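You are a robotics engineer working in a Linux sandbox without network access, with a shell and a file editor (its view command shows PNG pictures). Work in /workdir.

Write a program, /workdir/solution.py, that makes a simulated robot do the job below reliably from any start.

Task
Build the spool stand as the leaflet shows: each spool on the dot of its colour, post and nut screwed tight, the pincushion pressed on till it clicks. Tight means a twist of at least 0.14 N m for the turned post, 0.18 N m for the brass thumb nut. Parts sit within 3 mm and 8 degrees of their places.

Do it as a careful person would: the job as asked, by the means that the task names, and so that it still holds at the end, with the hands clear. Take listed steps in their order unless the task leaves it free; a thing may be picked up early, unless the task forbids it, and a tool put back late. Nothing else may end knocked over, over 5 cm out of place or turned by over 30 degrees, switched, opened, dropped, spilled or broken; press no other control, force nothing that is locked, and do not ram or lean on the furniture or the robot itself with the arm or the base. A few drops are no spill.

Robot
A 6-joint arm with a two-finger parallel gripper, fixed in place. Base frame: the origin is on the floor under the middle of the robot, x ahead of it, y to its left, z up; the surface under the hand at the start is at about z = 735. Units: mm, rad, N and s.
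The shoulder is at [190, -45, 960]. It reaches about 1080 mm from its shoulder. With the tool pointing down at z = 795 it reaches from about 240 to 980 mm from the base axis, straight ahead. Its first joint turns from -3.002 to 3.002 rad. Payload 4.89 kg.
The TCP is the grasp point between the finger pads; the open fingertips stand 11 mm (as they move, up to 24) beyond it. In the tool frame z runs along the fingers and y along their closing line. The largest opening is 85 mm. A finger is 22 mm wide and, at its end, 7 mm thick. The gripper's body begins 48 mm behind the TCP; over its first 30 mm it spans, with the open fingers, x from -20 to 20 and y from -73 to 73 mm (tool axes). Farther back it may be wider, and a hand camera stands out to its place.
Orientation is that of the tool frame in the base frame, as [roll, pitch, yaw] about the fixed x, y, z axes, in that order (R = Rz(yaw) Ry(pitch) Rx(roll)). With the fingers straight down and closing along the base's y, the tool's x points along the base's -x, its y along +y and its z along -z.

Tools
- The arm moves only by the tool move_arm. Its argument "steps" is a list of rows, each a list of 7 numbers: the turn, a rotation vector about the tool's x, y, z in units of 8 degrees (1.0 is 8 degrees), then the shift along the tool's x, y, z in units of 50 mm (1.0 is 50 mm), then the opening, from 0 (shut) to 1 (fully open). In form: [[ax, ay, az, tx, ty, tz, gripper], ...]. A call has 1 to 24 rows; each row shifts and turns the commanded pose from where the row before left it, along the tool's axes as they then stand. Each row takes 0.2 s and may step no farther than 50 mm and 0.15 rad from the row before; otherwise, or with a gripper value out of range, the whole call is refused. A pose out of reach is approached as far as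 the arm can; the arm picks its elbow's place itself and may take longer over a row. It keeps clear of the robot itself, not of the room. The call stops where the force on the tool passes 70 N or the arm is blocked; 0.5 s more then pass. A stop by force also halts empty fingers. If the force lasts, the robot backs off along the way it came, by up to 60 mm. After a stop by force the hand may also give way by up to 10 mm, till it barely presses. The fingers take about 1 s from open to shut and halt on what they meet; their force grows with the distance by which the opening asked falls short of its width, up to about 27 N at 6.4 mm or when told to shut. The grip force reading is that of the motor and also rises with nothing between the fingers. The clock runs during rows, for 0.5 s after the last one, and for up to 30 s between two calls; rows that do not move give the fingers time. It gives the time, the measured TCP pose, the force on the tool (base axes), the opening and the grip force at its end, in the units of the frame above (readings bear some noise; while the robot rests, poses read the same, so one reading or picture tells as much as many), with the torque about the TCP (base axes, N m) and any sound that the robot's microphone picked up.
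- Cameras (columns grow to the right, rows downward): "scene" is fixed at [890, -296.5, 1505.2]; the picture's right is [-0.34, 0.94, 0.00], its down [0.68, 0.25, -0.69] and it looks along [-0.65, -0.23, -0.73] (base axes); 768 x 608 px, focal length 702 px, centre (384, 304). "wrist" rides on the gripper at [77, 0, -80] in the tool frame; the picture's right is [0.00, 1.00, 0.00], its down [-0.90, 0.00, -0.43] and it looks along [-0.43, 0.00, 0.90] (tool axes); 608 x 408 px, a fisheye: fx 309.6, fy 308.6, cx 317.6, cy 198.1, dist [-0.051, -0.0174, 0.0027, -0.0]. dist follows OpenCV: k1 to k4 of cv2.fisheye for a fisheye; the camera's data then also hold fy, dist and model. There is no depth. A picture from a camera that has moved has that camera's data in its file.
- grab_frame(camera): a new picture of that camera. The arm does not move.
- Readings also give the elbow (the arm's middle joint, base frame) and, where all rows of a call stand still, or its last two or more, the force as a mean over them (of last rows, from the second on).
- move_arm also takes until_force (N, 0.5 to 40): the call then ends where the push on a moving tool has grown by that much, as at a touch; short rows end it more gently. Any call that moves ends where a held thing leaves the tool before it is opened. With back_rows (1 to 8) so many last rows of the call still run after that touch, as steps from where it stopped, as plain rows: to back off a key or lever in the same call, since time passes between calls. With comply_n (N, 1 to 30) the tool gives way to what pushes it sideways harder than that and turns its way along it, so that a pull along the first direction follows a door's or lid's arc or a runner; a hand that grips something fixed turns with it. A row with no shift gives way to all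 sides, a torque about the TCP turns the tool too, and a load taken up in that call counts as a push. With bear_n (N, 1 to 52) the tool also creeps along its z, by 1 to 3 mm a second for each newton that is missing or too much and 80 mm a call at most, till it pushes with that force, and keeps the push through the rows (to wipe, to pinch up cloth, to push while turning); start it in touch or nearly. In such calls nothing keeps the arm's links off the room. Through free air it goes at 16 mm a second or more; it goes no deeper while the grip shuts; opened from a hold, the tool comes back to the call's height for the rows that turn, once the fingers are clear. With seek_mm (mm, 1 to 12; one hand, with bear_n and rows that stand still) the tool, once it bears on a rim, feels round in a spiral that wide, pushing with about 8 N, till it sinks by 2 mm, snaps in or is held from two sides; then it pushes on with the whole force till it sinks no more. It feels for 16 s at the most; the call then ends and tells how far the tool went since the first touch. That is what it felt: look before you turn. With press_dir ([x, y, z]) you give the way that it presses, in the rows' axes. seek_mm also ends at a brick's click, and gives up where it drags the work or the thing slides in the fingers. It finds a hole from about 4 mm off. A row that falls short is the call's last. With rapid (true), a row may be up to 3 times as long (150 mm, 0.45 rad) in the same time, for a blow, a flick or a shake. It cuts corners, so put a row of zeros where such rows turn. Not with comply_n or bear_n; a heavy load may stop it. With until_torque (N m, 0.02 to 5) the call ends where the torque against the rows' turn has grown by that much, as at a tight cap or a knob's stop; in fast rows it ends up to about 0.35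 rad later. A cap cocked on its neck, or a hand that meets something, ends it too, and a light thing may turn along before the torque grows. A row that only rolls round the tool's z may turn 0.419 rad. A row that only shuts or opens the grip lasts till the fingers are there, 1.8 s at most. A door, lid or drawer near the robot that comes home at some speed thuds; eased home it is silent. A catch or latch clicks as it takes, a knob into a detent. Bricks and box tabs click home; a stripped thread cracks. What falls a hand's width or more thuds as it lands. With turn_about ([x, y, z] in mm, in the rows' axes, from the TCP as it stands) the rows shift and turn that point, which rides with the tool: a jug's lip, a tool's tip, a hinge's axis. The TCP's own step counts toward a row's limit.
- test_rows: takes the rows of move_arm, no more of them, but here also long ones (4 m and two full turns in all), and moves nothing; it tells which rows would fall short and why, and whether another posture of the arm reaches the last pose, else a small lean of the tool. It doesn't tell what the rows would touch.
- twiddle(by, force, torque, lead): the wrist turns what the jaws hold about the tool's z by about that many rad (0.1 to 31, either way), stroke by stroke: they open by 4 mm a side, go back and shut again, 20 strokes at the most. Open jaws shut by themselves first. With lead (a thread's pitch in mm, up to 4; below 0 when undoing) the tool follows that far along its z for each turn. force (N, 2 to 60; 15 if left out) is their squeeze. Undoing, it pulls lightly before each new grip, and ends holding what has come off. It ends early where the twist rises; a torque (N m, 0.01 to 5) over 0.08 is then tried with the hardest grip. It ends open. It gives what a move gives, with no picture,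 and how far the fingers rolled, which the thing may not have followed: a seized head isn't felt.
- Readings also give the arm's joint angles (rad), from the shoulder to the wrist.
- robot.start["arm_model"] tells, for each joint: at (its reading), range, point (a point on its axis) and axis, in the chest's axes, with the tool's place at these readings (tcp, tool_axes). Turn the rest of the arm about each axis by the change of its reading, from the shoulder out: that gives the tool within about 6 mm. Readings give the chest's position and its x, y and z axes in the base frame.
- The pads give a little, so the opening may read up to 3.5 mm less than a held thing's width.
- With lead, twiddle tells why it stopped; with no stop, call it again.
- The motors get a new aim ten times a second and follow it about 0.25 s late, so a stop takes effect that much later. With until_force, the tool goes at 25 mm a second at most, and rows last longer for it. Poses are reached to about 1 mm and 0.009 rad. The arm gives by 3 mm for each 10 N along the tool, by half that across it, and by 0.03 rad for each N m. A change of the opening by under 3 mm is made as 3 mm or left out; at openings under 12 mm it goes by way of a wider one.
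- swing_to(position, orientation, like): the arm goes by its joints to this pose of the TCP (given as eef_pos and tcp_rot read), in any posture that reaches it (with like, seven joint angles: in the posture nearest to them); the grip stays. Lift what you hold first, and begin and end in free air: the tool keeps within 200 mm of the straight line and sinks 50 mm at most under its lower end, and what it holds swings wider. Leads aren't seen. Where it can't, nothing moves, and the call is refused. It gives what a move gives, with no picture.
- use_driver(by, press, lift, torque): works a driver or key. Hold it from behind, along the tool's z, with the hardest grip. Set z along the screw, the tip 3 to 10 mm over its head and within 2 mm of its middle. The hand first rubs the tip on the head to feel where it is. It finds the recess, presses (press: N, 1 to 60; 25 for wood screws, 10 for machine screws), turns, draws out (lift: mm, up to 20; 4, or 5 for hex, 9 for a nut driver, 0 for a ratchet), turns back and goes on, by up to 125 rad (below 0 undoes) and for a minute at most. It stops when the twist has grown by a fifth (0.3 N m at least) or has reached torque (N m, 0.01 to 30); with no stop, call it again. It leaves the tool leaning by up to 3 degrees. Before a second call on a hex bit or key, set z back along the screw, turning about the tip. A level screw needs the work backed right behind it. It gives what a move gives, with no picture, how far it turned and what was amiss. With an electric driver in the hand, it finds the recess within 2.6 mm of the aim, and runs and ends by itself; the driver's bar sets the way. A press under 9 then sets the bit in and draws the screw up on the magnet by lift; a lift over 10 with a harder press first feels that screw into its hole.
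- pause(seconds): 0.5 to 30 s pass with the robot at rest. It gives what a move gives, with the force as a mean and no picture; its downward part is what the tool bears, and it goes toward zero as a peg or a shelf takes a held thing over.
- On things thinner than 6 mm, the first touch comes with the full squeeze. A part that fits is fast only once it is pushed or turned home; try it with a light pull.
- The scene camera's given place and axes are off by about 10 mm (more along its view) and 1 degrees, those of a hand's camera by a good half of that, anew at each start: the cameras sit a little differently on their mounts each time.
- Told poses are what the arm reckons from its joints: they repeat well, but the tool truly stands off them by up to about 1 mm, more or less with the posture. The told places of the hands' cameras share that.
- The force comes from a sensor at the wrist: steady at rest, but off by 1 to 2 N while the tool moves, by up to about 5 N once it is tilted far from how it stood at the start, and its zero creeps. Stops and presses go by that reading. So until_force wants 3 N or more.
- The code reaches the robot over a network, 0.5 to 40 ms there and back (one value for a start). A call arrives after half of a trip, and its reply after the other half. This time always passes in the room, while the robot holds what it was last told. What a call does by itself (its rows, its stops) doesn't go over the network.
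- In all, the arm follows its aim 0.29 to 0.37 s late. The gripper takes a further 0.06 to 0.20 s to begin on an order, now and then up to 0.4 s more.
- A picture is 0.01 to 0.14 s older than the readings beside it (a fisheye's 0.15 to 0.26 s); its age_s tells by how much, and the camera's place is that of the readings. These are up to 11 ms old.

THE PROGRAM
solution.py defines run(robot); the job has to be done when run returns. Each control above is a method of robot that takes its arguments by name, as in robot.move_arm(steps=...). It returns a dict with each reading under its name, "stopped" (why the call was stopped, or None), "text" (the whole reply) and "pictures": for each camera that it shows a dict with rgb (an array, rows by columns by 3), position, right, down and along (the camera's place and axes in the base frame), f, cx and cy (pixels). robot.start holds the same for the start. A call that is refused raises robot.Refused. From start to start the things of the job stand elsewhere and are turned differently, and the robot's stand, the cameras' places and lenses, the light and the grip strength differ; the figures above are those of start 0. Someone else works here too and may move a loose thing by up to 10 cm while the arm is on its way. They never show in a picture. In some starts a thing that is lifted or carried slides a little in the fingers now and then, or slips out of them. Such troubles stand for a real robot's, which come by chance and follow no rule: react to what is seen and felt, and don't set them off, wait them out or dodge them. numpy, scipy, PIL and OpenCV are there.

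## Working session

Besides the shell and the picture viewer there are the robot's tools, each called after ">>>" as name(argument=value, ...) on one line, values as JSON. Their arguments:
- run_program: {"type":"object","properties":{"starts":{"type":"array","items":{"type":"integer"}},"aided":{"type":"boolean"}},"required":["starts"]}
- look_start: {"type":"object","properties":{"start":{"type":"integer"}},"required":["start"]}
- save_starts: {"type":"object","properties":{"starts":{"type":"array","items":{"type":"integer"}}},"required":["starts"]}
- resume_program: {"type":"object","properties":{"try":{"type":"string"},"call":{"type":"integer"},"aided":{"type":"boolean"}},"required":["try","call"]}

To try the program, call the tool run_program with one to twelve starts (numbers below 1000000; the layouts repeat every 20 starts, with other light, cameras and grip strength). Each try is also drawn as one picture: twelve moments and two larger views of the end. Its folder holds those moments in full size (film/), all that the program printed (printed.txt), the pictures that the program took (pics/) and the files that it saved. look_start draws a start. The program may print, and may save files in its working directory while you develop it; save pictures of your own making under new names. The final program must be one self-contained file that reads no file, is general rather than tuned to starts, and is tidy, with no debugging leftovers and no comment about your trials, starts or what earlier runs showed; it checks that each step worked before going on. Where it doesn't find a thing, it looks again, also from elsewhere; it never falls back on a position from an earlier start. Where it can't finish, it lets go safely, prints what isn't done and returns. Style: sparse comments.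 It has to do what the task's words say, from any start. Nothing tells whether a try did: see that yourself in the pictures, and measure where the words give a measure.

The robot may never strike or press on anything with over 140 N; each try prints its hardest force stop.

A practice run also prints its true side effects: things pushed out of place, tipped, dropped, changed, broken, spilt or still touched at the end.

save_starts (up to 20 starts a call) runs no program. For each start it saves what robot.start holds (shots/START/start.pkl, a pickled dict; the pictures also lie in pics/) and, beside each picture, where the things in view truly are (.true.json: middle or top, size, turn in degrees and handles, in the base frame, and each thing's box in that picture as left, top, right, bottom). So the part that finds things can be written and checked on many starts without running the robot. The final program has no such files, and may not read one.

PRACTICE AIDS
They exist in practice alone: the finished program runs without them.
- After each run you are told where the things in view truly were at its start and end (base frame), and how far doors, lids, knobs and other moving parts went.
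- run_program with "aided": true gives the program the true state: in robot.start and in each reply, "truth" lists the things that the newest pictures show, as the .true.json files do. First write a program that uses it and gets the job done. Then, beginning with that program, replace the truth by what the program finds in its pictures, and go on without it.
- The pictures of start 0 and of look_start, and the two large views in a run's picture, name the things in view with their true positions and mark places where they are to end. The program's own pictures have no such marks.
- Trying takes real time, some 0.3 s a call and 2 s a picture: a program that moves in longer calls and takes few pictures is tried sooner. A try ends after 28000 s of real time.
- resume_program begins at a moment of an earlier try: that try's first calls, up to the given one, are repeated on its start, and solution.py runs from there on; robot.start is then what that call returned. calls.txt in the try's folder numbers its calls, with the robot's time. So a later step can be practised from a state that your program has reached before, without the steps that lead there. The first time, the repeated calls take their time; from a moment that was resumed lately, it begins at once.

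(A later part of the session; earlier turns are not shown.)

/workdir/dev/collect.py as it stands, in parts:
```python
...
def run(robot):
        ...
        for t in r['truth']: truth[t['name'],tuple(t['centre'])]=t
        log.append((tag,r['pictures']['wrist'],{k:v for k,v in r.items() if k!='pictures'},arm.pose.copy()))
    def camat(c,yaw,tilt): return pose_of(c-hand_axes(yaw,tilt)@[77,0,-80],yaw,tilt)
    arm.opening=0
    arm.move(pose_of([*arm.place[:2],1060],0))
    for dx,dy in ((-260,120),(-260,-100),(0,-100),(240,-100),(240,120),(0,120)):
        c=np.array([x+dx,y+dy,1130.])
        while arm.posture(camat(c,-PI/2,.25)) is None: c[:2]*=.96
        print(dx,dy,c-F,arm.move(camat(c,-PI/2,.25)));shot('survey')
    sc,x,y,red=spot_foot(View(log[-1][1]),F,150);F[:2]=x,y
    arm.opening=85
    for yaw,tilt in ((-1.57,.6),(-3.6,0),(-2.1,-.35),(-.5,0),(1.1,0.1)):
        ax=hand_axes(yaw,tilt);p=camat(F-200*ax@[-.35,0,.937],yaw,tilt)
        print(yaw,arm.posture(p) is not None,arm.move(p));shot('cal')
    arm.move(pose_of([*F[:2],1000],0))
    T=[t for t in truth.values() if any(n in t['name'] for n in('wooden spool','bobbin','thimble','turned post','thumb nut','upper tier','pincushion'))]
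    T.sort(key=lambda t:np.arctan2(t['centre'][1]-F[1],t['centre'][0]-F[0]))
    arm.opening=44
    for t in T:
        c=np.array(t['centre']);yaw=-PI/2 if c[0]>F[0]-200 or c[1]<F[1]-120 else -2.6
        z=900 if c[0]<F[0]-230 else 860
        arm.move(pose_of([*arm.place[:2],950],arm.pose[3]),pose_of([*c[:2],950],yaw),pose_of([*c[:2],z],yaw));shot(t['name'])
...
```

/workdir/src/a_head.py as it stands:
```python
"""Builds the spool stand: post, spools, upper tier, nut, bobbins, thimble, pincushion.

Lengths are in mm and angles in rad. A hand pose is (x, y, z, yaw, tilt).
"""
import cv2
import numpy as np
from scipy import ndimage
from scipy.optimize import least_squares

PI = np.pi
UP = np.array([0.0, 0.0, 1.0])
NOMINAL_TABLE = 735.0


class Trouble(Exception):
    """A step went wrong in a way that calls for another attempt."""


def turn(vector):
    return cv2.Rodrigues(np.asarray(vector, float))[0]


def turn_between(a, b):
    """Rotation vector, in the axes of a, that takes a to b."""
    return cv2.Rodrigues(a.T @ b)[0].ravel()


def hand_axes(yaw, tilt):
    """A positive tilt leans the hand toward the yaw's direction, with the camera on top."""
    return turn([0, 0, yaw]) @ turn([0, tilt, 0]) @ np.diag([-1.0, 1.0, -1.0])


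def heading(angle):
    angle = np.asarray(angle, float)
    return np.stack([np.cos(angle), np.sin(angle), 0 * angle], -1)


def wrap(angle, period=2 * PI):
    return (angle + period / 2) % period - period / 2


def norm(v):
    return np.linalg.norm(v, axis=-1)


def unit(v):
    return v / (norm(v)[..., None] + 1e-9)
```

View /workdir/dev/a.png

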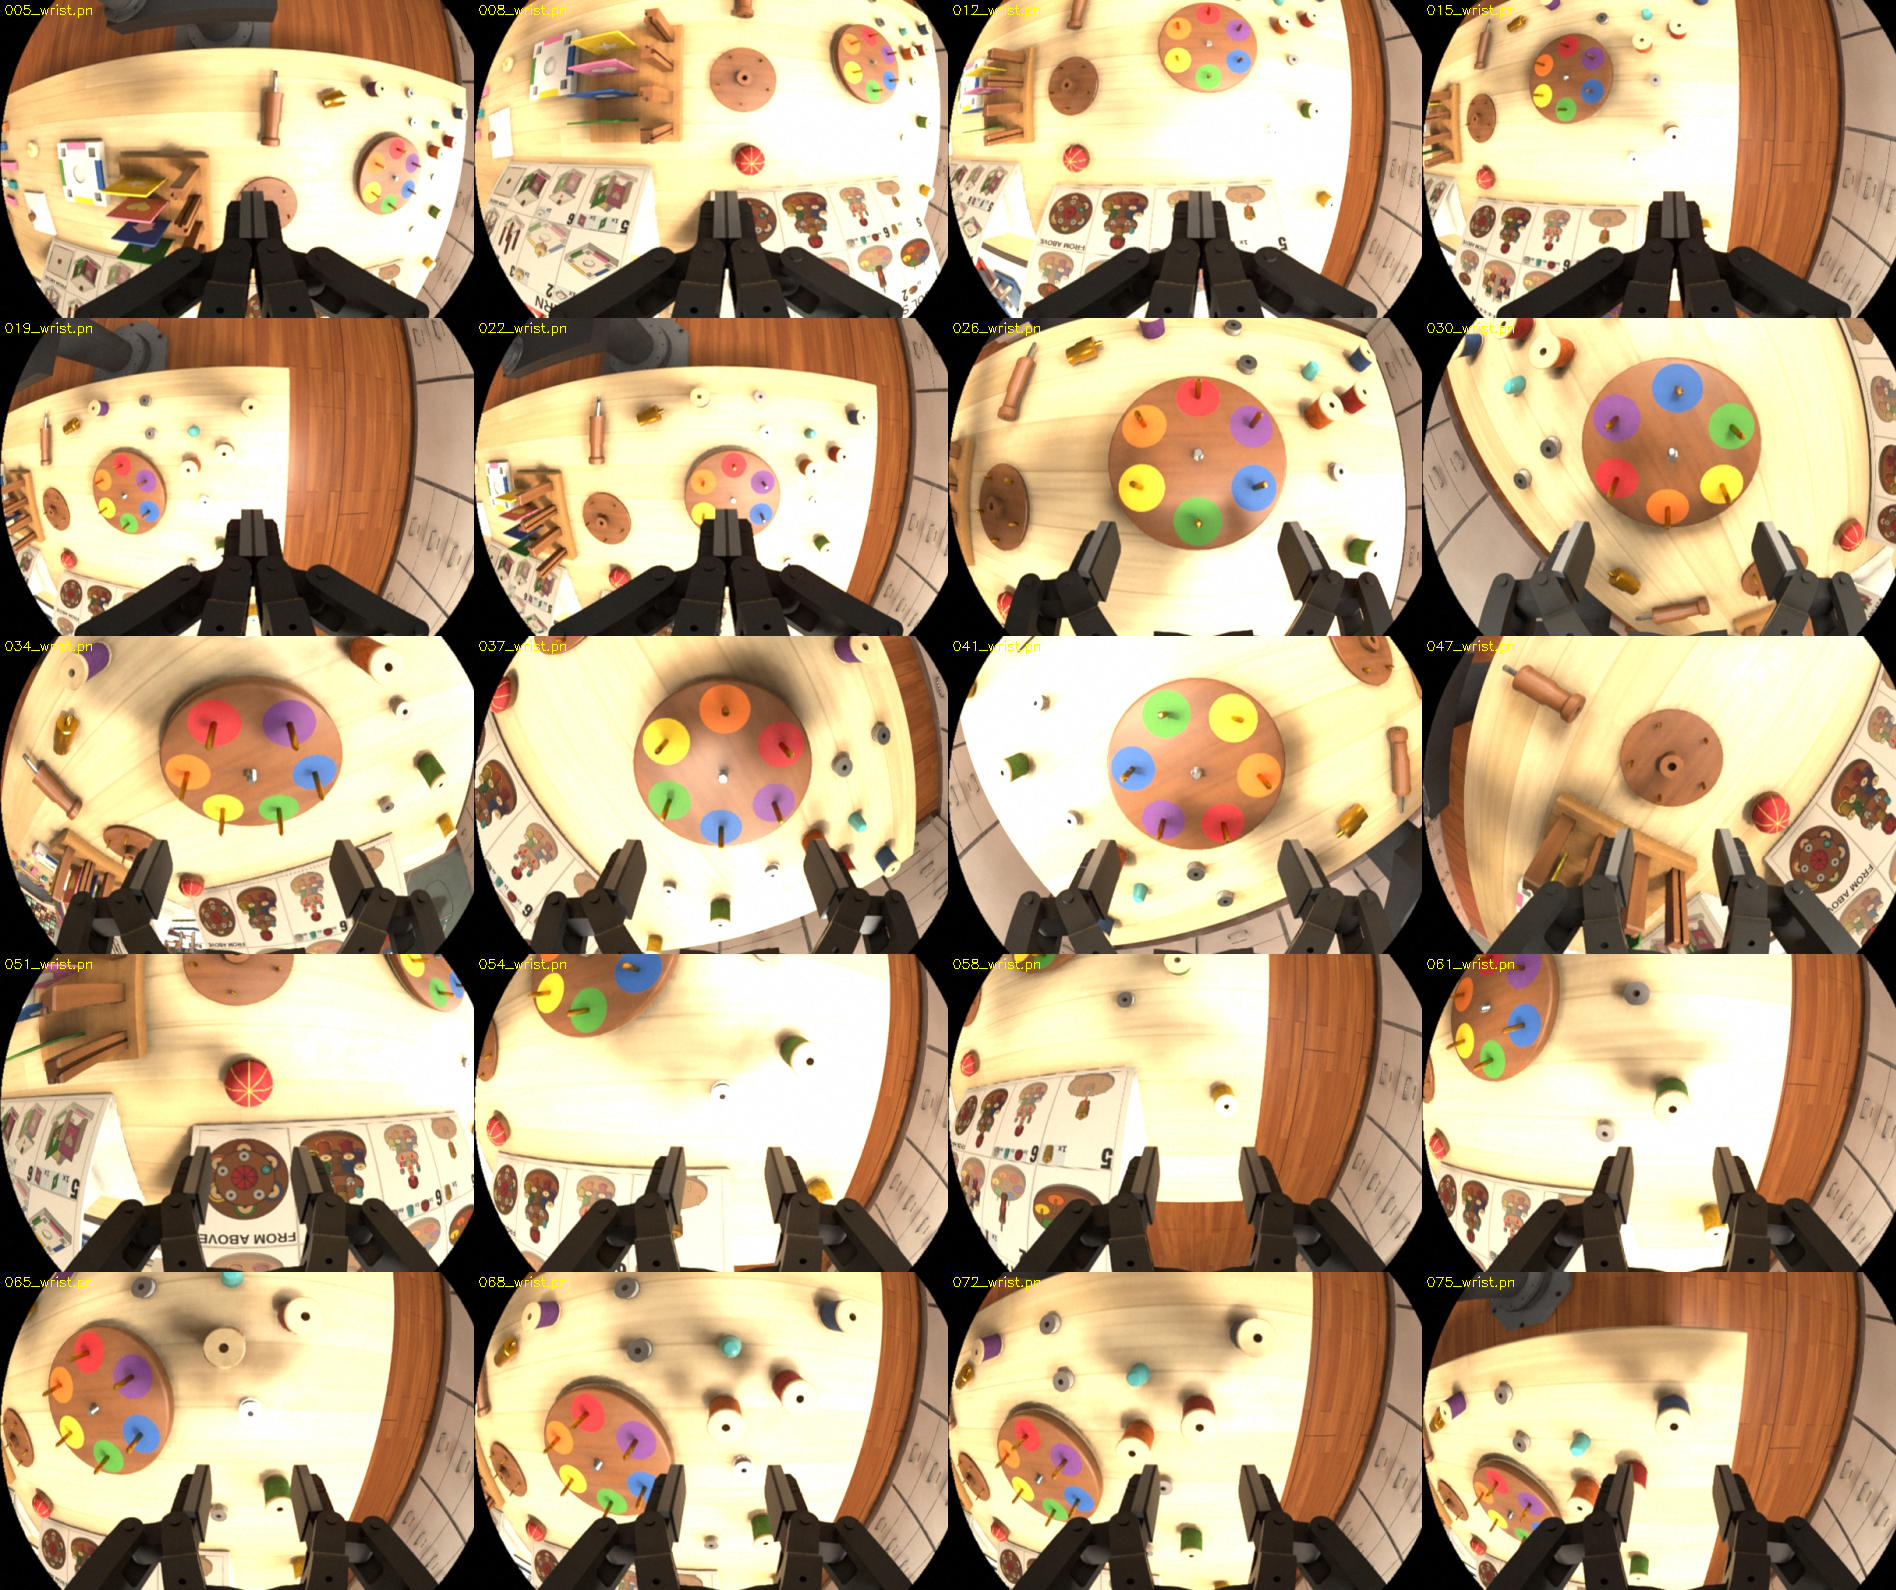

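```bash
cd /workdir; sed -i 's/print(dx,dy,c-F,arm.move(camat(c,-PI\/2,.25)))/arm.move(camat(c,-PI\/2,.25))/; s/print(yaw,arm.posture(p) is not None,arm.move(p))/e=arm.move(p);e and print(yaw,e)/' dev/collect.py; cat src/a_head.py src/b_view.py src/c_foot.py src/f_arm.py dev/collect.py > solution.py; grep -n print solution.py
```

```text
270:        e=arm.move(p);e and print(yaw,e);shot('cal')
280:    print('n',len(T))
```

>>> run_program(starts=[1,2,3,4,5,6,8,9,10], aided=true)

```text
start 1: the program ran to its end; ended at 104 s after 81 calls; force stops 0; side effects: none; picture: runs/018_start1/film.png
truly, at the start (base frame, mm): red wooden spool middle [657.0, -514.0, 755.0], turned 163.0 degrees; orange wooden spool middle [366.0, -426.0, 755.0], turned 84.0 degrees; yellow wooden spool middle [593.0, -501.0, 755.0], turned 124.0 degrees; green wooden spool middle [618.0, -589.0, 755.0], turned -82.0 degrees; blue wooden spool middle [586.0, -415.0, 755.0], turned -157.0 degrees; purple wooden spool middle [705.0, -590.0, 755.0], turned -29.0 degrees; upper tier middle [194.0, -614.0, 747.0], turned -100.0 degrees; wound steel bobbin middle [474.0, -440.0, 741.0], turned -165.0 degrees; wound steel bobbin middle [709.0, -446.0, 741.0], turned -95.0 degrees; wound steel bobbin middle [416.0, -446.0, 741.0], turned 115.0 degrees; wound steel bobbin middle [518.0, -723.0, 741.0], turned 135.0 degrees; china thimble middle [93.0, -489.0, 747.0], turned -140.0 degrees; turned post middle [294.0, -449.0, 750.0], turned 120.0 degrees; brass thumb nut middle [331.0, -729.0, 749.0], turned 125.0 degrees; pincushion top middle [167.0, -480.0, 754.0], turned -73.0 degrees; stand foot middle [450.0, -585.0, 763.0], turned 180.0 degrees
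truly, at the end (base frame, mm): red wooden spool middle [657.0, -514.0, 755.0], turned 163.0 degrees; orange wooden spool middle [366.0, -426.0, 755.0], turned 84.0 degrees; yellow wooden spool middle [593.0, -501.0, 755.0], turned 124.0 degrees; green wooden spool middle [618.0, -589.0, 755.0], turned -82.0 degrees; blue wooden spool middle [586.0, -415.0, 755.0], turned -157.0 degrees; purple wooden spool middle [705.0, -590.0, 755.0], turned -29.0 degrees; upper tier middle [194.0, -614.0, 747.0], turned -100.0 degrees; wound steel bobbin middle [474.0, -440.0, 741.0], turned -165.0 degrees; wound steel bobbin middle [709.0, -446.0, 741.0], turned -95.0 degrees; wound steel bobbin middle [416.0, -446.0, 741.0], turned 115.0 degrees; wound steel bobbin middle [518.0, -723.0, 741.0], turned 135.0 degrees; china thimble middle [93.0, -489.0, 747.0], turned -140.0 degrees; turned post middle [294.0, -449.0, 750.0], turned 120.0 degrees; brass thumb nut middle [331.0, -729.0, 749.0], turned 125.0 degrees; pincushion top middle [167.0, -480.0, 754.0], turned -73.0 degrees; grooved post middle [85.0, -570.0, 806.0], turned 180.0 degrees
n 15

start 2: the program ran to its end; ended at 99 s after 80 calls; force stops 0; side effects: none; picture: runs/018_start2/film.png
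truly, at the start (base frame, mm): red wooden spool middle [449.0, -504.0, 755.0], turned -59.0 degrees; orange wooden spool middle [527.0, -669.0, 755.0], turned -67.0 degrees; yellow wooden spool middle [535.0, -594.0, 755.0], turned 65.0 degrees; green wooden spool middle [449.0, -359.0, 755.0], turned -17.0 degrees; blue wooden spool middle [292.0, -693.0, 755.0], turned -159.0 degrees; purple wooden spool middle [478.0, -606.0, 755.0], turned -43.0 degrees; upper tier middle [141.0, -432.0, 747.0], turned -9.0 degrees; wound steel bobbin middle [393.0, -413.0, 741.0], turned -56.0 degrees; wound steel bobbin middle [386.0, -369.0, 741.0], turned -91.0 degrees; wound steel bobbin middle [473.0, -670.0, 741.0], turned 111.0 degrees; wound steel bobbin middle [513.0, -778.0, 741.0], turned -41.0 degrees; china thimble middle [347.0, -655.0, 747.0], turned 67.0 degrees; turned post middle [109.0, -665.0, 750.0], turned 180.0 degrees; brass thumb nut middle [175.0, -619.0, 749.0], turned -132.0 degrees; pincushion top middle [256.0, -394.0, 754.0], turned -32.0 degrees
truly, at the end (base frame, mm): red wooden spool middle [449.0, -504.0, 755.0], turned -59.0 degrees; orange wooden spool middle [527.0, -669.0, 755.0], turned -67.0 degrees; yellow wooden spool middle [535.0, -594.0, 755.0], turned 65.0 degrees; green wooden spool middle [449.0, -359.0, 755.0], turned -17.0 degrees; blue wooden spool middle [292.0, -693.0, 755.0], turned -159.0 degrees; purple wooden spool middle [478.0, -606.0, 755.0], turned -43.0 degrees; upper tier middle [141.0, -432.0, 747.0], turned -9.0 degrees; wound steel bobbin middle [393.0, -413.0, 741.0], turned -56.0 degrees; wound steel bobbin middle [386.0, -369.0, 741.0], turned -91.0 degrees; wound steel bobbin middle [473.0, -670.0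, 741.0], turned 111.0 degrees; wound steel bobbin middle [513.0, -778.0, 741.0], turned -41.0 degrees; china thimble middle [347.0, -655.0, 747.0], turned 67.0 degrees; turned post middle [109.0, -665.0, 750.0], turned 180.0 degrees; brass thumb nut middle [175.0, -619.0, 749.0], turned -132.0 degrees; pincushion top middle [256.0, -394.0, 754.0], turned -32.0 degrees; stand foot middle [300.0, -535.0, 763.0], turned 180.0 degrees
n 15

start 3: the program ran to its end; ended at 98 s after 80 calls; force stops 0; side effects: none; picture: runs/018_start3/film.png
truly, at the start (base frame, mm): red wooden spool middle [454.0, -614.0, 755.0], turned -106.0 degrees; orange wooden spool middle [247.0, -319.0, 755.0], turned -1.0 degrees; yellow wooden spool middle [491.0, -483.0, 755.0], turned -117.0 degrees; green wooden spool middle [433.0, -396.0, 755.0], turned -106.0 degrees; blue wooden spool middle [430.0, -458.0, 755.0], turned 167.0 degrees; purple wooden spool middle [416.0, -557.0, 755.0], turned 2.0 degrees; upper tier middle [123.0, -520.0, 747.0], turned -105.0 degrees; wound steel bobbin middle [337.0, -339.0, 741.0], turned 85.0 degrees; wound steel bobbin middle [421.0, -343.0, 741.0], turned -53.0 degrees; wound steel bobbin middle [285.0, -360.0, 741.0], turned 175.0 degrees; wound steel bobbin middle [390.0, -300.0, 741.0], turned -55.0 degrees; china thimble middle [128.0, -404.0, 747.0], turned -177.0 degrees; turned post middle [230.0, -656.0, 750.0], turned 61.0 degrees; brass thumb nut middle [12.0, -315.0, 749.0], turned 125.0 degrees; pincushion top middle [91.0, -322.0, 754.0], turned 161.0 degrees; grooved post middle [-65.0, -620.0, 806.0], turned -90.0 degrees
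truly, at the end (base frame, mm): red wooden spool middle [454.0, -614.0, 755.0], turned -106.0 degrees; orange wooden spool middle [247.0, -319.0, 755.0], turned -1.0 degrees; yellow wooden spool middle [491.0, -483.0, 755.0], turned -117.0 degrees; green wooden spool middle [433.0, -396.0, 755.0], turned -106.0 degrees; blue wooden spool middle [430.0, -458.0, 755.0], turned 167.0 degrees; purple wooden spool middle [416.0, -557.0, 755.0], turned 2.0 degrees; upper tier middle [123.0, -520.0, 747.0], turned -105.0 degrees; wound steel bobbin middle [337.0, -339.0, 741.0], turned 85.0 degrees; wound steel bobbin middle [421.0, -343.0, 741.0], turned -53.0 degrees; wound steel bobbin middle [285.0, -360.0, 741.0], turned 175.0 degrees; wound steel bobbin middle [390.0, -300.0, 741.0], turned -55.0 degrees; china thimble middle [128.0, -404.0, 747.0], turned -177.0 degrees; turned post middle [230.0, -656.0, 750.0], turned 61.0 degrees; brass thumb nut middle [12.0, -315.0, 749.0], turned 125.0 degrees; pincushion top middle [91.0, -322.0, 754.0], turned 161.0 degrees; grooved post middle [-65.0, -470.0, 806.0], turned 180.0 degrees
n 15

start 4: the program ran to its end; ended at 100 s after 80 calls; force stops 0; side effects: none; picture: runs/018_start4/film.png
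truly, at the start (base frame, mm): red wooden spool middle [567.0, -501.0, 755.0], turned 42.0 degrees; orange wooden spool middle [591.0, -292.0, 755.0], turned -164.0 degrees; yellow wooden spool middle [650.0, -462.0, 755.0], turned 165.0 degrees; green wooden spool middle [629.0, -528.0, 755.0], turned -8.0 degrees; blue wooden spool middle [424.0, -369.0, 755.0], turned -112.0 degrees; purple wooden spool middle [380.0, -659.0, 755.0], turned 73.0 degrees; upper tier middle [150.0, -396.0, 747.0], turned -88.0 degrees; wound steel bobbin middle [438.0, -638.0, 741.0], turned -67.0 degrees; wound steel bobbin middle [651.0, -382.0, 741.0], turned 122.0 degrees; wound steel bobbin middle [576.0, -434.0, 741.0], turned -165.0 degrees; wound steel bobbin middle [547.0, -352.0, 741.0], turned -99.0 degrees; china thimble middle [191.0, -559.0, 747.0], turned 151.0 degrees; turned post middle [346.0, -302.0, 750.0], turned 28.0 degrees; brass thumb nut middle [284.0, -508.0, 749.0], turned -37.0 degrees; pincushion top middle [265.0, -324.0, 754.0], turned -92.0 degrees; grooved post middle [35.0, -470.0, 806.0], turned 180.0 degrees
truly, at the end (base frame, mm): red wooden spool middle [567.0, -501.0, 755.0], turned 42.0 degrees; orange wooden spool middle [591.0, -292.0, 755.0], turned -164.0 degrees; yellow wooden spool middle [650.0, -462.0, 755.0], turned 165.0 degrees; green wooden spool middle [629.0, -528.0, 755.0], turned -8.0 degrees; blue wooden spool middle [424.0, -369.0, 755.0], turned -112.0 degrees; purple wooden spool middle [380.0, -659.0, 755.0], turned 73.0 degrees; upper tier middle [150.0, -396.0, 747.0], turned -88.0 degrees; wound steel bobbin middle [438.0, -638.0, 741.0], turned -67.0 degrees; wound steel bobbin middle [651.0, -382.0, 741.0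], turned 122.0 degrees; wound steel bobbin middle [576.0, -434.0, 741.0], turned -165.0 degrees; wound steel bobbin middle [547.0, -352.0, 741.0], turned -99.0 degrees; china thimble middle [191.0, -559.0, 747.0], turned 151.0 degrees; turned post middle [346.0, -302.0, 750.0], turned 28.0 degrees; brass thumb nut middle [284.0, -508.0, 749.0], turned -37.0 degrees; pincushion top middle [265.0, -324.0, 754.0], turned -92.0 degrees; grooved post middle [35.0, -470.0, 806.0], turned 180.0 degrees
n 15

start 5: the program ran to its end; ended at 100 s after 80 calls; force stops 0; side effects: none; picture: runs/018_start5/film.png
truly, at the start (base frame, mm): red wooden spool middle [290.0, -712.0, 755.0], turned 41.0 degrees; orange wooden spool middle [591.0, -671.0, 755.0], turned -10.0 degrees; yellow wooden spool middle [564.0, -473.0, 755.0], turned 45.0 degrees; green wooden spool middle [664.0, -610.0, 755.0], turned 141.0 degrees; blue wooden spool middle [663.0, -401.0, 755.0], turned -22.0 degrees; purple wooden spool middle [531.0, -704.0, 755.0], turned 173.0 degrees; upper tier middle [283.0, -563.0, 747.0], turned -94.0 degrees; wound steel bobbin middle [612.0, -780.0, 741.0], turned -41.0 degrees; wound steel bobbin middle [572.0, -545.0, 741.0], turned 52.0 degrees; wound steel bobbin middle [624.0, -491.0, 741.0], turned -122.0 degrees; wound steel bobbin middle [440.0, -467.0, 741.0], turned -11.0 degrees; china thimble middle [472.0, -744.0, 747.0], turned 120.0 degrees; turned post middle [154.0, -584.0, 750.0], turned -133.0 degrees; brass thumb nut middle [196.0, -745.0, 749.0], turned 93.0 degrees; pincushion top middle [296.0, -452.0, 754.0], turned -58.0 degrees; stand foot middle [450.0, -585.0, 763.0], turned 180.0 degrees
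truly, at the end (base frame, mm): red wooden spool middle [290.0, -712.0, 755.0], turned 41.0 degrees; orange wooden spool middle [591.0, -671.0, 755.0], turned -10.0 degrees; yellow wooden spool middle [564.0, -473.0, 755.0], turned 45.0 degrees; green wooden spool middle [664.0, -610.0, 755.0], turned 141.0 degrees; blue wooden spool middle [663.0, -401.0, 755.0], turned -22.0 degrees; purple wooden spool middle [531.0, -704.0, 755.0], turned 173.0 degrees; upper tier middle [283.0, -563.0, 747.0], turned -94.0 degrees; wound steel bobbin middle [612.0, -780.0, 741.0], turned -41.0 degrees; wound steel bobbin middle [572.0, -545.0, 741.0], turned 52.0 degrees; wound steel bobbin middle [624.0, -491.0, 741.0], turned -122.0 degrees; wound steel bobbin middle [440.0, -467.0, 741.0], turned -11.0 degrees; china thimble middle [472.0, -744.0, 747.0], turned 120.0 degrees; turned post middle [154.0, -584.0, 750.0], turned -133.0 degrees; brass thumb nut middle [196.0, -745.0, 749.0], turned 93.0 degrees; pincushion top middle [296.0, -452.0, 754.0], turned -58.0 degrees; grooved post middle [85.0, -570.0, 806.0], turned 180.0 degrees
n 15

start 6: the program ran to its end; ended at 103 s after 80 calls; force stops 0; side effects: none; picture: runs/018_start6/film.png
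truly, at the start (base frame, mm): red wooden spool middle [424.0, -371.0, 755.0], turned -162.0 degrees; orange wooden spool middle [558.0, -381.0, 755.0], turned -170.0 degrees; yellow wooden spool middle [532.0, -464.0, 755.0], turned 9.0 degrees; green wooden spool middle [618.0, -410.0, 755.0], turned 115.0 degrees; blue wooden spool middle [541.0, -592.0, 755.0], turned -74.0 degrees; purple wooden spool middle [431.0, -641.0, 755.0], turned -2.0 degrees; upper tier middle [237.0, -528.0, 747.0], turned 86.0 degrees; wound steel bobbin middle [636.0, -550.0, 741.0], turned -2.0 degrees; wound steel bobbin middle [351.0, -341.0, 741.0], turned 175.0 degrees; wound steel bobbin middle [642.0, -661.0, 741.0], turned -129.0 degrees; wound steel bobbin middle [624.0, -505.0, 741.0], turned 162.0 degrees; china thimble middle [240.0, -301.0, 747.0], turned 169.0 degrees; turned post middle [207.0, -399.0, 750.0], turned -121.0 degrees; brass thumb nut middle [126.0, -563.0, 749.0], turned -142.0 degrees; pincushion top middle [209.0, -637.0, 754.0], turned 11.0 degrees; stand foot middle [400.0, -485.0, 763.0], turned 180.0 degrees
truly, at the end (base frame, mm): red wooden spool middle [424.0, -371.0, 755.0], turned -162.0 degrees; orange wooden spool middle [558.0, -381.0, 755.0], turned -170.0 degrees; yellow wooden spool middle [532.0, -464.0, 755.0], turned 9.0 degrees; green wooden spool middle [618.0, -410.0, 755.0], turned 115.0 degrees; blue wooden spool middle [541.0, -592.0, 755.0], turned -74.0 degrees; purple wooden spool middle [431.0, -641.0, 755.0], turned -2.0 degrees; upper tier middle [237.0, -528.0, 747.0], turned 86.0 degrees; wound steel bobbin middle [636.0, -550.0, 741.0], turned -2.0 degrees; wound steel bobbin middle [351.0, -341.0, 741.0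], turned 175.0 degrees; wound steel bobbin middle [642.0, -661.0, 741.0], turned -129.0 degrees; wound steel bobbin middle [624.0, -505.0, 741.0], turned 162.0 degrees; china thimble middle [240.0, -301.0, 747.0], turned 169.0 degrees; turned post middle [207.0, -399.0, 750.0], turned -121.0 degrees; brass thumb nut middle [126.0, -563.0, 749.0], turned -142.0 degrees; pincushion top middle [209.0, -637.0, 754.0], turned 11.0 degrees; grooved post middle [35.0, -470.0, 806.0], turned 180.0 degrees
n 15

start 8: the program ran to its end; ended at 104 s after 81 calls; force stops 0; side effects: none; picture: runs/018_start8/film.png
truly, at the start (base frame, mm): red wooden spool middle [322.0, -596.0, 755.0], turned 138.0 degrees; orange wooden spool middle [498.0, -429.0, 755.0], turned 132.0 degrees; yellow wooden spool middle [609.0, -592.0, 755.0], turned -47.0 degrees; green wooden spool middle [556.0, -717.0, 755.0], turned 148.0 degrees; blue wooden spool middle [577.0, -485.0, 755.0], turned 38.0 degrees; purple wooden spool middle [688.0, -535.0, 755.0], turned 157.0 degrees; upper tier middle [209.0, -587.0, 747.0], turned 69.0 degrees; wound steel bobbin middle [397.0, -448.0, 741.0], turned 93.0 degrees; wound steel bobbin middle [310.0, -526.0, 741.0], turned -155.0 degrees; wound steel bobbin middle [645.0, -657.0, 741.0], turned -28.0 degrees; wound steel bobbin middle [559.0, -611.0, 741.0], turned -32.0 degrees; china thimble middle [397.0, -721.0, 747.0], turned -81.0 degrees; turned post middle [236.0, -710.0, 750.0], turned 3.0 degrees; brass thumb nut middle [335.0, -673.0, 749.0], turned 105.0 degrees; pincushion top middle [218.0, -464.0, 754.0], turned 117.0 degrees; stand foot middle [450.0, -585.0, 763.0], turned 180.0 degrees
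truly, at the end (base frame, mm): red wooden spool middle [322.0, -596.0, 755.0], turned 138.0 degrees; orange wooden spool middle [498.0, -429.0, 755.0], turned 132.0 degrees; yellow wooden spool middle [609.0, -592.0, 755.0], turned -47.0 degrees; green wooden spool middle [556.0, -717.0, 755.0], turned 148.0 degrees; blue wooden spool middle [577.0, -485.0, 755.0], turned 38.0 degrees; purple wooden spool middle [688.0, -535.0, 755.0], turned 157.0 degrees; upper tier middle [209.0, -587.0, 747.0], turned 69.0 degrees; wound steel bobbin middle [397.0, -448.0, 741.0], turned 93.0 degrees; wound steel bobbin middle [310.0, -526.0, 741.0], turned -155.0 degrees; wound steel bobbin middle [645.0, -657.0, 741.0], turned -28.0 degrees; wound steel bobbin middle [559.0, -611.0, 741.0], turned -32.0 degrees; china thimble middle [397.0, -721.0, 747.0], turned -81.0 degrees; turned post middle [236.0, -710.0, 750.0], turned 3.0 degrees; brass thumb nut middle [335.0, -673.0, 749.0], turned 105.0 degrees; pincushion top middle [218.0, -464.0, 754.0], turned 117.0 degrees; stand foot middle [450.0, -585.0, 763.0], turned 180.0 degrees
n 15

start 9: the program ran to its end; ended at 96 s after 80 calls; force stops 0; side effects: none; picture: runs/018_start9/film.png
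truly, at the start (base frame, mm): red wooden spool middle [565.0, -468.0, 755.0], turned 30.0 degrees; orange wooden spool middle [429.0, -472.0, 755.0], turned -91.0 degrees; yellow wooden spool middle [503.0, -746.0, 755.0], turned -27.0 degrees; green wooden spool middle [706.0, -566.0, 755.0], turned -79.0 degrees; blue wooden spool middle [689.0, -507.0, 755.0], turned -132.0 degrees; purple wooden spool middle [745.0, -668.0, 755.0], turned 164.0 degrees; upper tier middle [315.0, -590.0, 747.0], turned -180.0 degrees; wound steel bobbin middle [358.0, -427.0, 741.0], turned -34.0 degrees; wound steel bobbin middle [617.0, -678.0, 741.0], turned -76.0 degrees; wound steel bobbin middle [609.0, -401.0, 741.0], turned -122.0 degrees; wound steel bobbin middle [684.0, -723.0, 741.0], turned -104.0 degrees; china thimble middle [481.0, -472.0, 747.0], turned -176.0 degrees; turned post middle [195.0, -727.0, 750.0], turned 161.0 degrees; brass thumb nut middle [351.0, -495.0, 749.0], turned -174.0 degrees; pincushion top middle [173.0, -445.0, 754.0], turned 55.0 degrees; grooved post middle [135.0, -570.0, 806.0], turned 180.0 degrees
truly, at the end (base frame, mm): red wooden spool middle [565.0, -468.0, 755.0], turned 30.0 degrees; orange wooden spool middle [429.0, -472.0, 755.0], turned -91.0 degrees; yellow wooden spool middle [503.0, -746.0, 755.0], turned -27.0 degrees; green wooden spool middle [706.0, -566.0, 755.0], turned -79.0 degrees; blue wooden spool middle [689.0, -507.0, 755.0], turned -132.0 degrees; purple wooden spool middle [745.0, -668.0, 755.0], turned 164.0 degrees; upper tier middle [315.0, -590.0, 747.0], turned -180.0 degrees; wound steel bobbin middle [358.0, -427.0, 741.0], turned -34.0 degrees; wound steel bobbin middle [617.0, -678.0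, 741.0], turned -76.0 degrees; wound steel bobbin middle [609.0, -401.0, 741.0], turned -122.0 degrees; wound steel bobbin middle [684.0, -723.0, 741.0], turned -104.0 degrees; china thimble middle [481.0, -472.0, 747.0], turned -176.0 degrees; turned post middle [195.0, -727.0, 750.0], turned 161.0 degrees; brass thumb nut middle [351.0, -495.0, 749.0], turned -174.0 degrees; pincushion top middle [173.0, -445.0, 754.0], turned 55.0 degrees; grooved post middle [135.0, -570.0, 806.0], turned 180.0 degrees
n 15

start 10: the program ran to its end; ended at 103 s after 80 calls; force stops 0; side effects: none; picture: runs/018_start10/film.png
truly, at the start (base frame, mm): red wooden spool middle [535.0, -414.0, 755.0], turned -101.0 degrees; orange wooden spool middle [518.0, -513.0, 755.0], turned -112.0 degrees; yellow wooden spool middle [496.0, -319.0, 755.0], turned 134.0 degrees; green wooden spool middle [468.0, -419.0, 755.0], turned -150.0 degrees; blue wooden spool middle [513.0, -647.0, 755.0], turned -86.0 degrees; purple wooden spool middle [317.0, -607.0, 755.0], turned 137.0 degrees; upper tier middle [156.0, -495.0, 747.0], turned -111.0 degrees; wound steel bobbin middle [372.0, -355.0, 741.0], turned 66.0 degrees; wound steel bobbin middle [594.0, -534.0, 741.0], turned 68.0 degrees; wound steel bobbin middle [268.0, -358.0, 741.0], turned -82.0 degrees; wound steel bobbin middle [313.0, -335.0, 741.0], turned -84.0 degrees; china thimble middle [39.0, -552.0, 747.0], turned 42.0 degrees; turned post middle [138.0, -646.0, 750.0], turned -11.0 degrees; brass thumb nut middle [178.0, -341.0, 749.0], turned 153.0 degrees; pincushion top middle [96.0, -373.0, 754.0], turned 76.0 degrees; stand foot middle [350.0, -485.0, 763.0], turned 180.0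 degrees
truly, at the end (base frame, mm): red wooden spool middle [535.0, -414.0, 755.0], turned -101.0 degrees; orange wooden spool middle [518.0, -513.0, 755.0], turned -112.0 degrees; yellow wooden spool middle [496.0, -319.0, 755.0], turned 134.0 degrees; green wooden spool middle [468.0, -419.0, 755.0], turned -150.0 degrees; blue wooden spool middle [513.0, -647.0, 755.0], turned -86.0 degrees; purple wooden spool middle [317.0, -607.0, 755.0], turned 137.0 degrees; upper tier middle [156.0, -495.0, 747.0], turned -111.0 degrees; wound steel bobbin middle [372.0, -355.0, 741.0], turned 66.0 degrees; wound steel bobbin middle [594.0, -534.0, 741.0], turned 68.0 degrees; wound steel bobbin middle [268.0, -358.0, 741.0], turned -82.0 degrees; wound steel bobbin middle [313.0, -335.0, 741.0], turned -84.0 degrees; china thimble middle [39.0, -552.0, 747.0], turned 42.0 degrees; turned post middle [138.0, -646.0, 750.0], turned -11.0 degrees; brass thumb nut middle [178.0, -341.0, 749.0], turned 153.0 degrees; pincushion top middle [96.0, -373.0, 754.0], turned 76.0 degrees; grooved post middle [-15.0, -470.0, 806.0], turned 180.0 degrees
n 15
```

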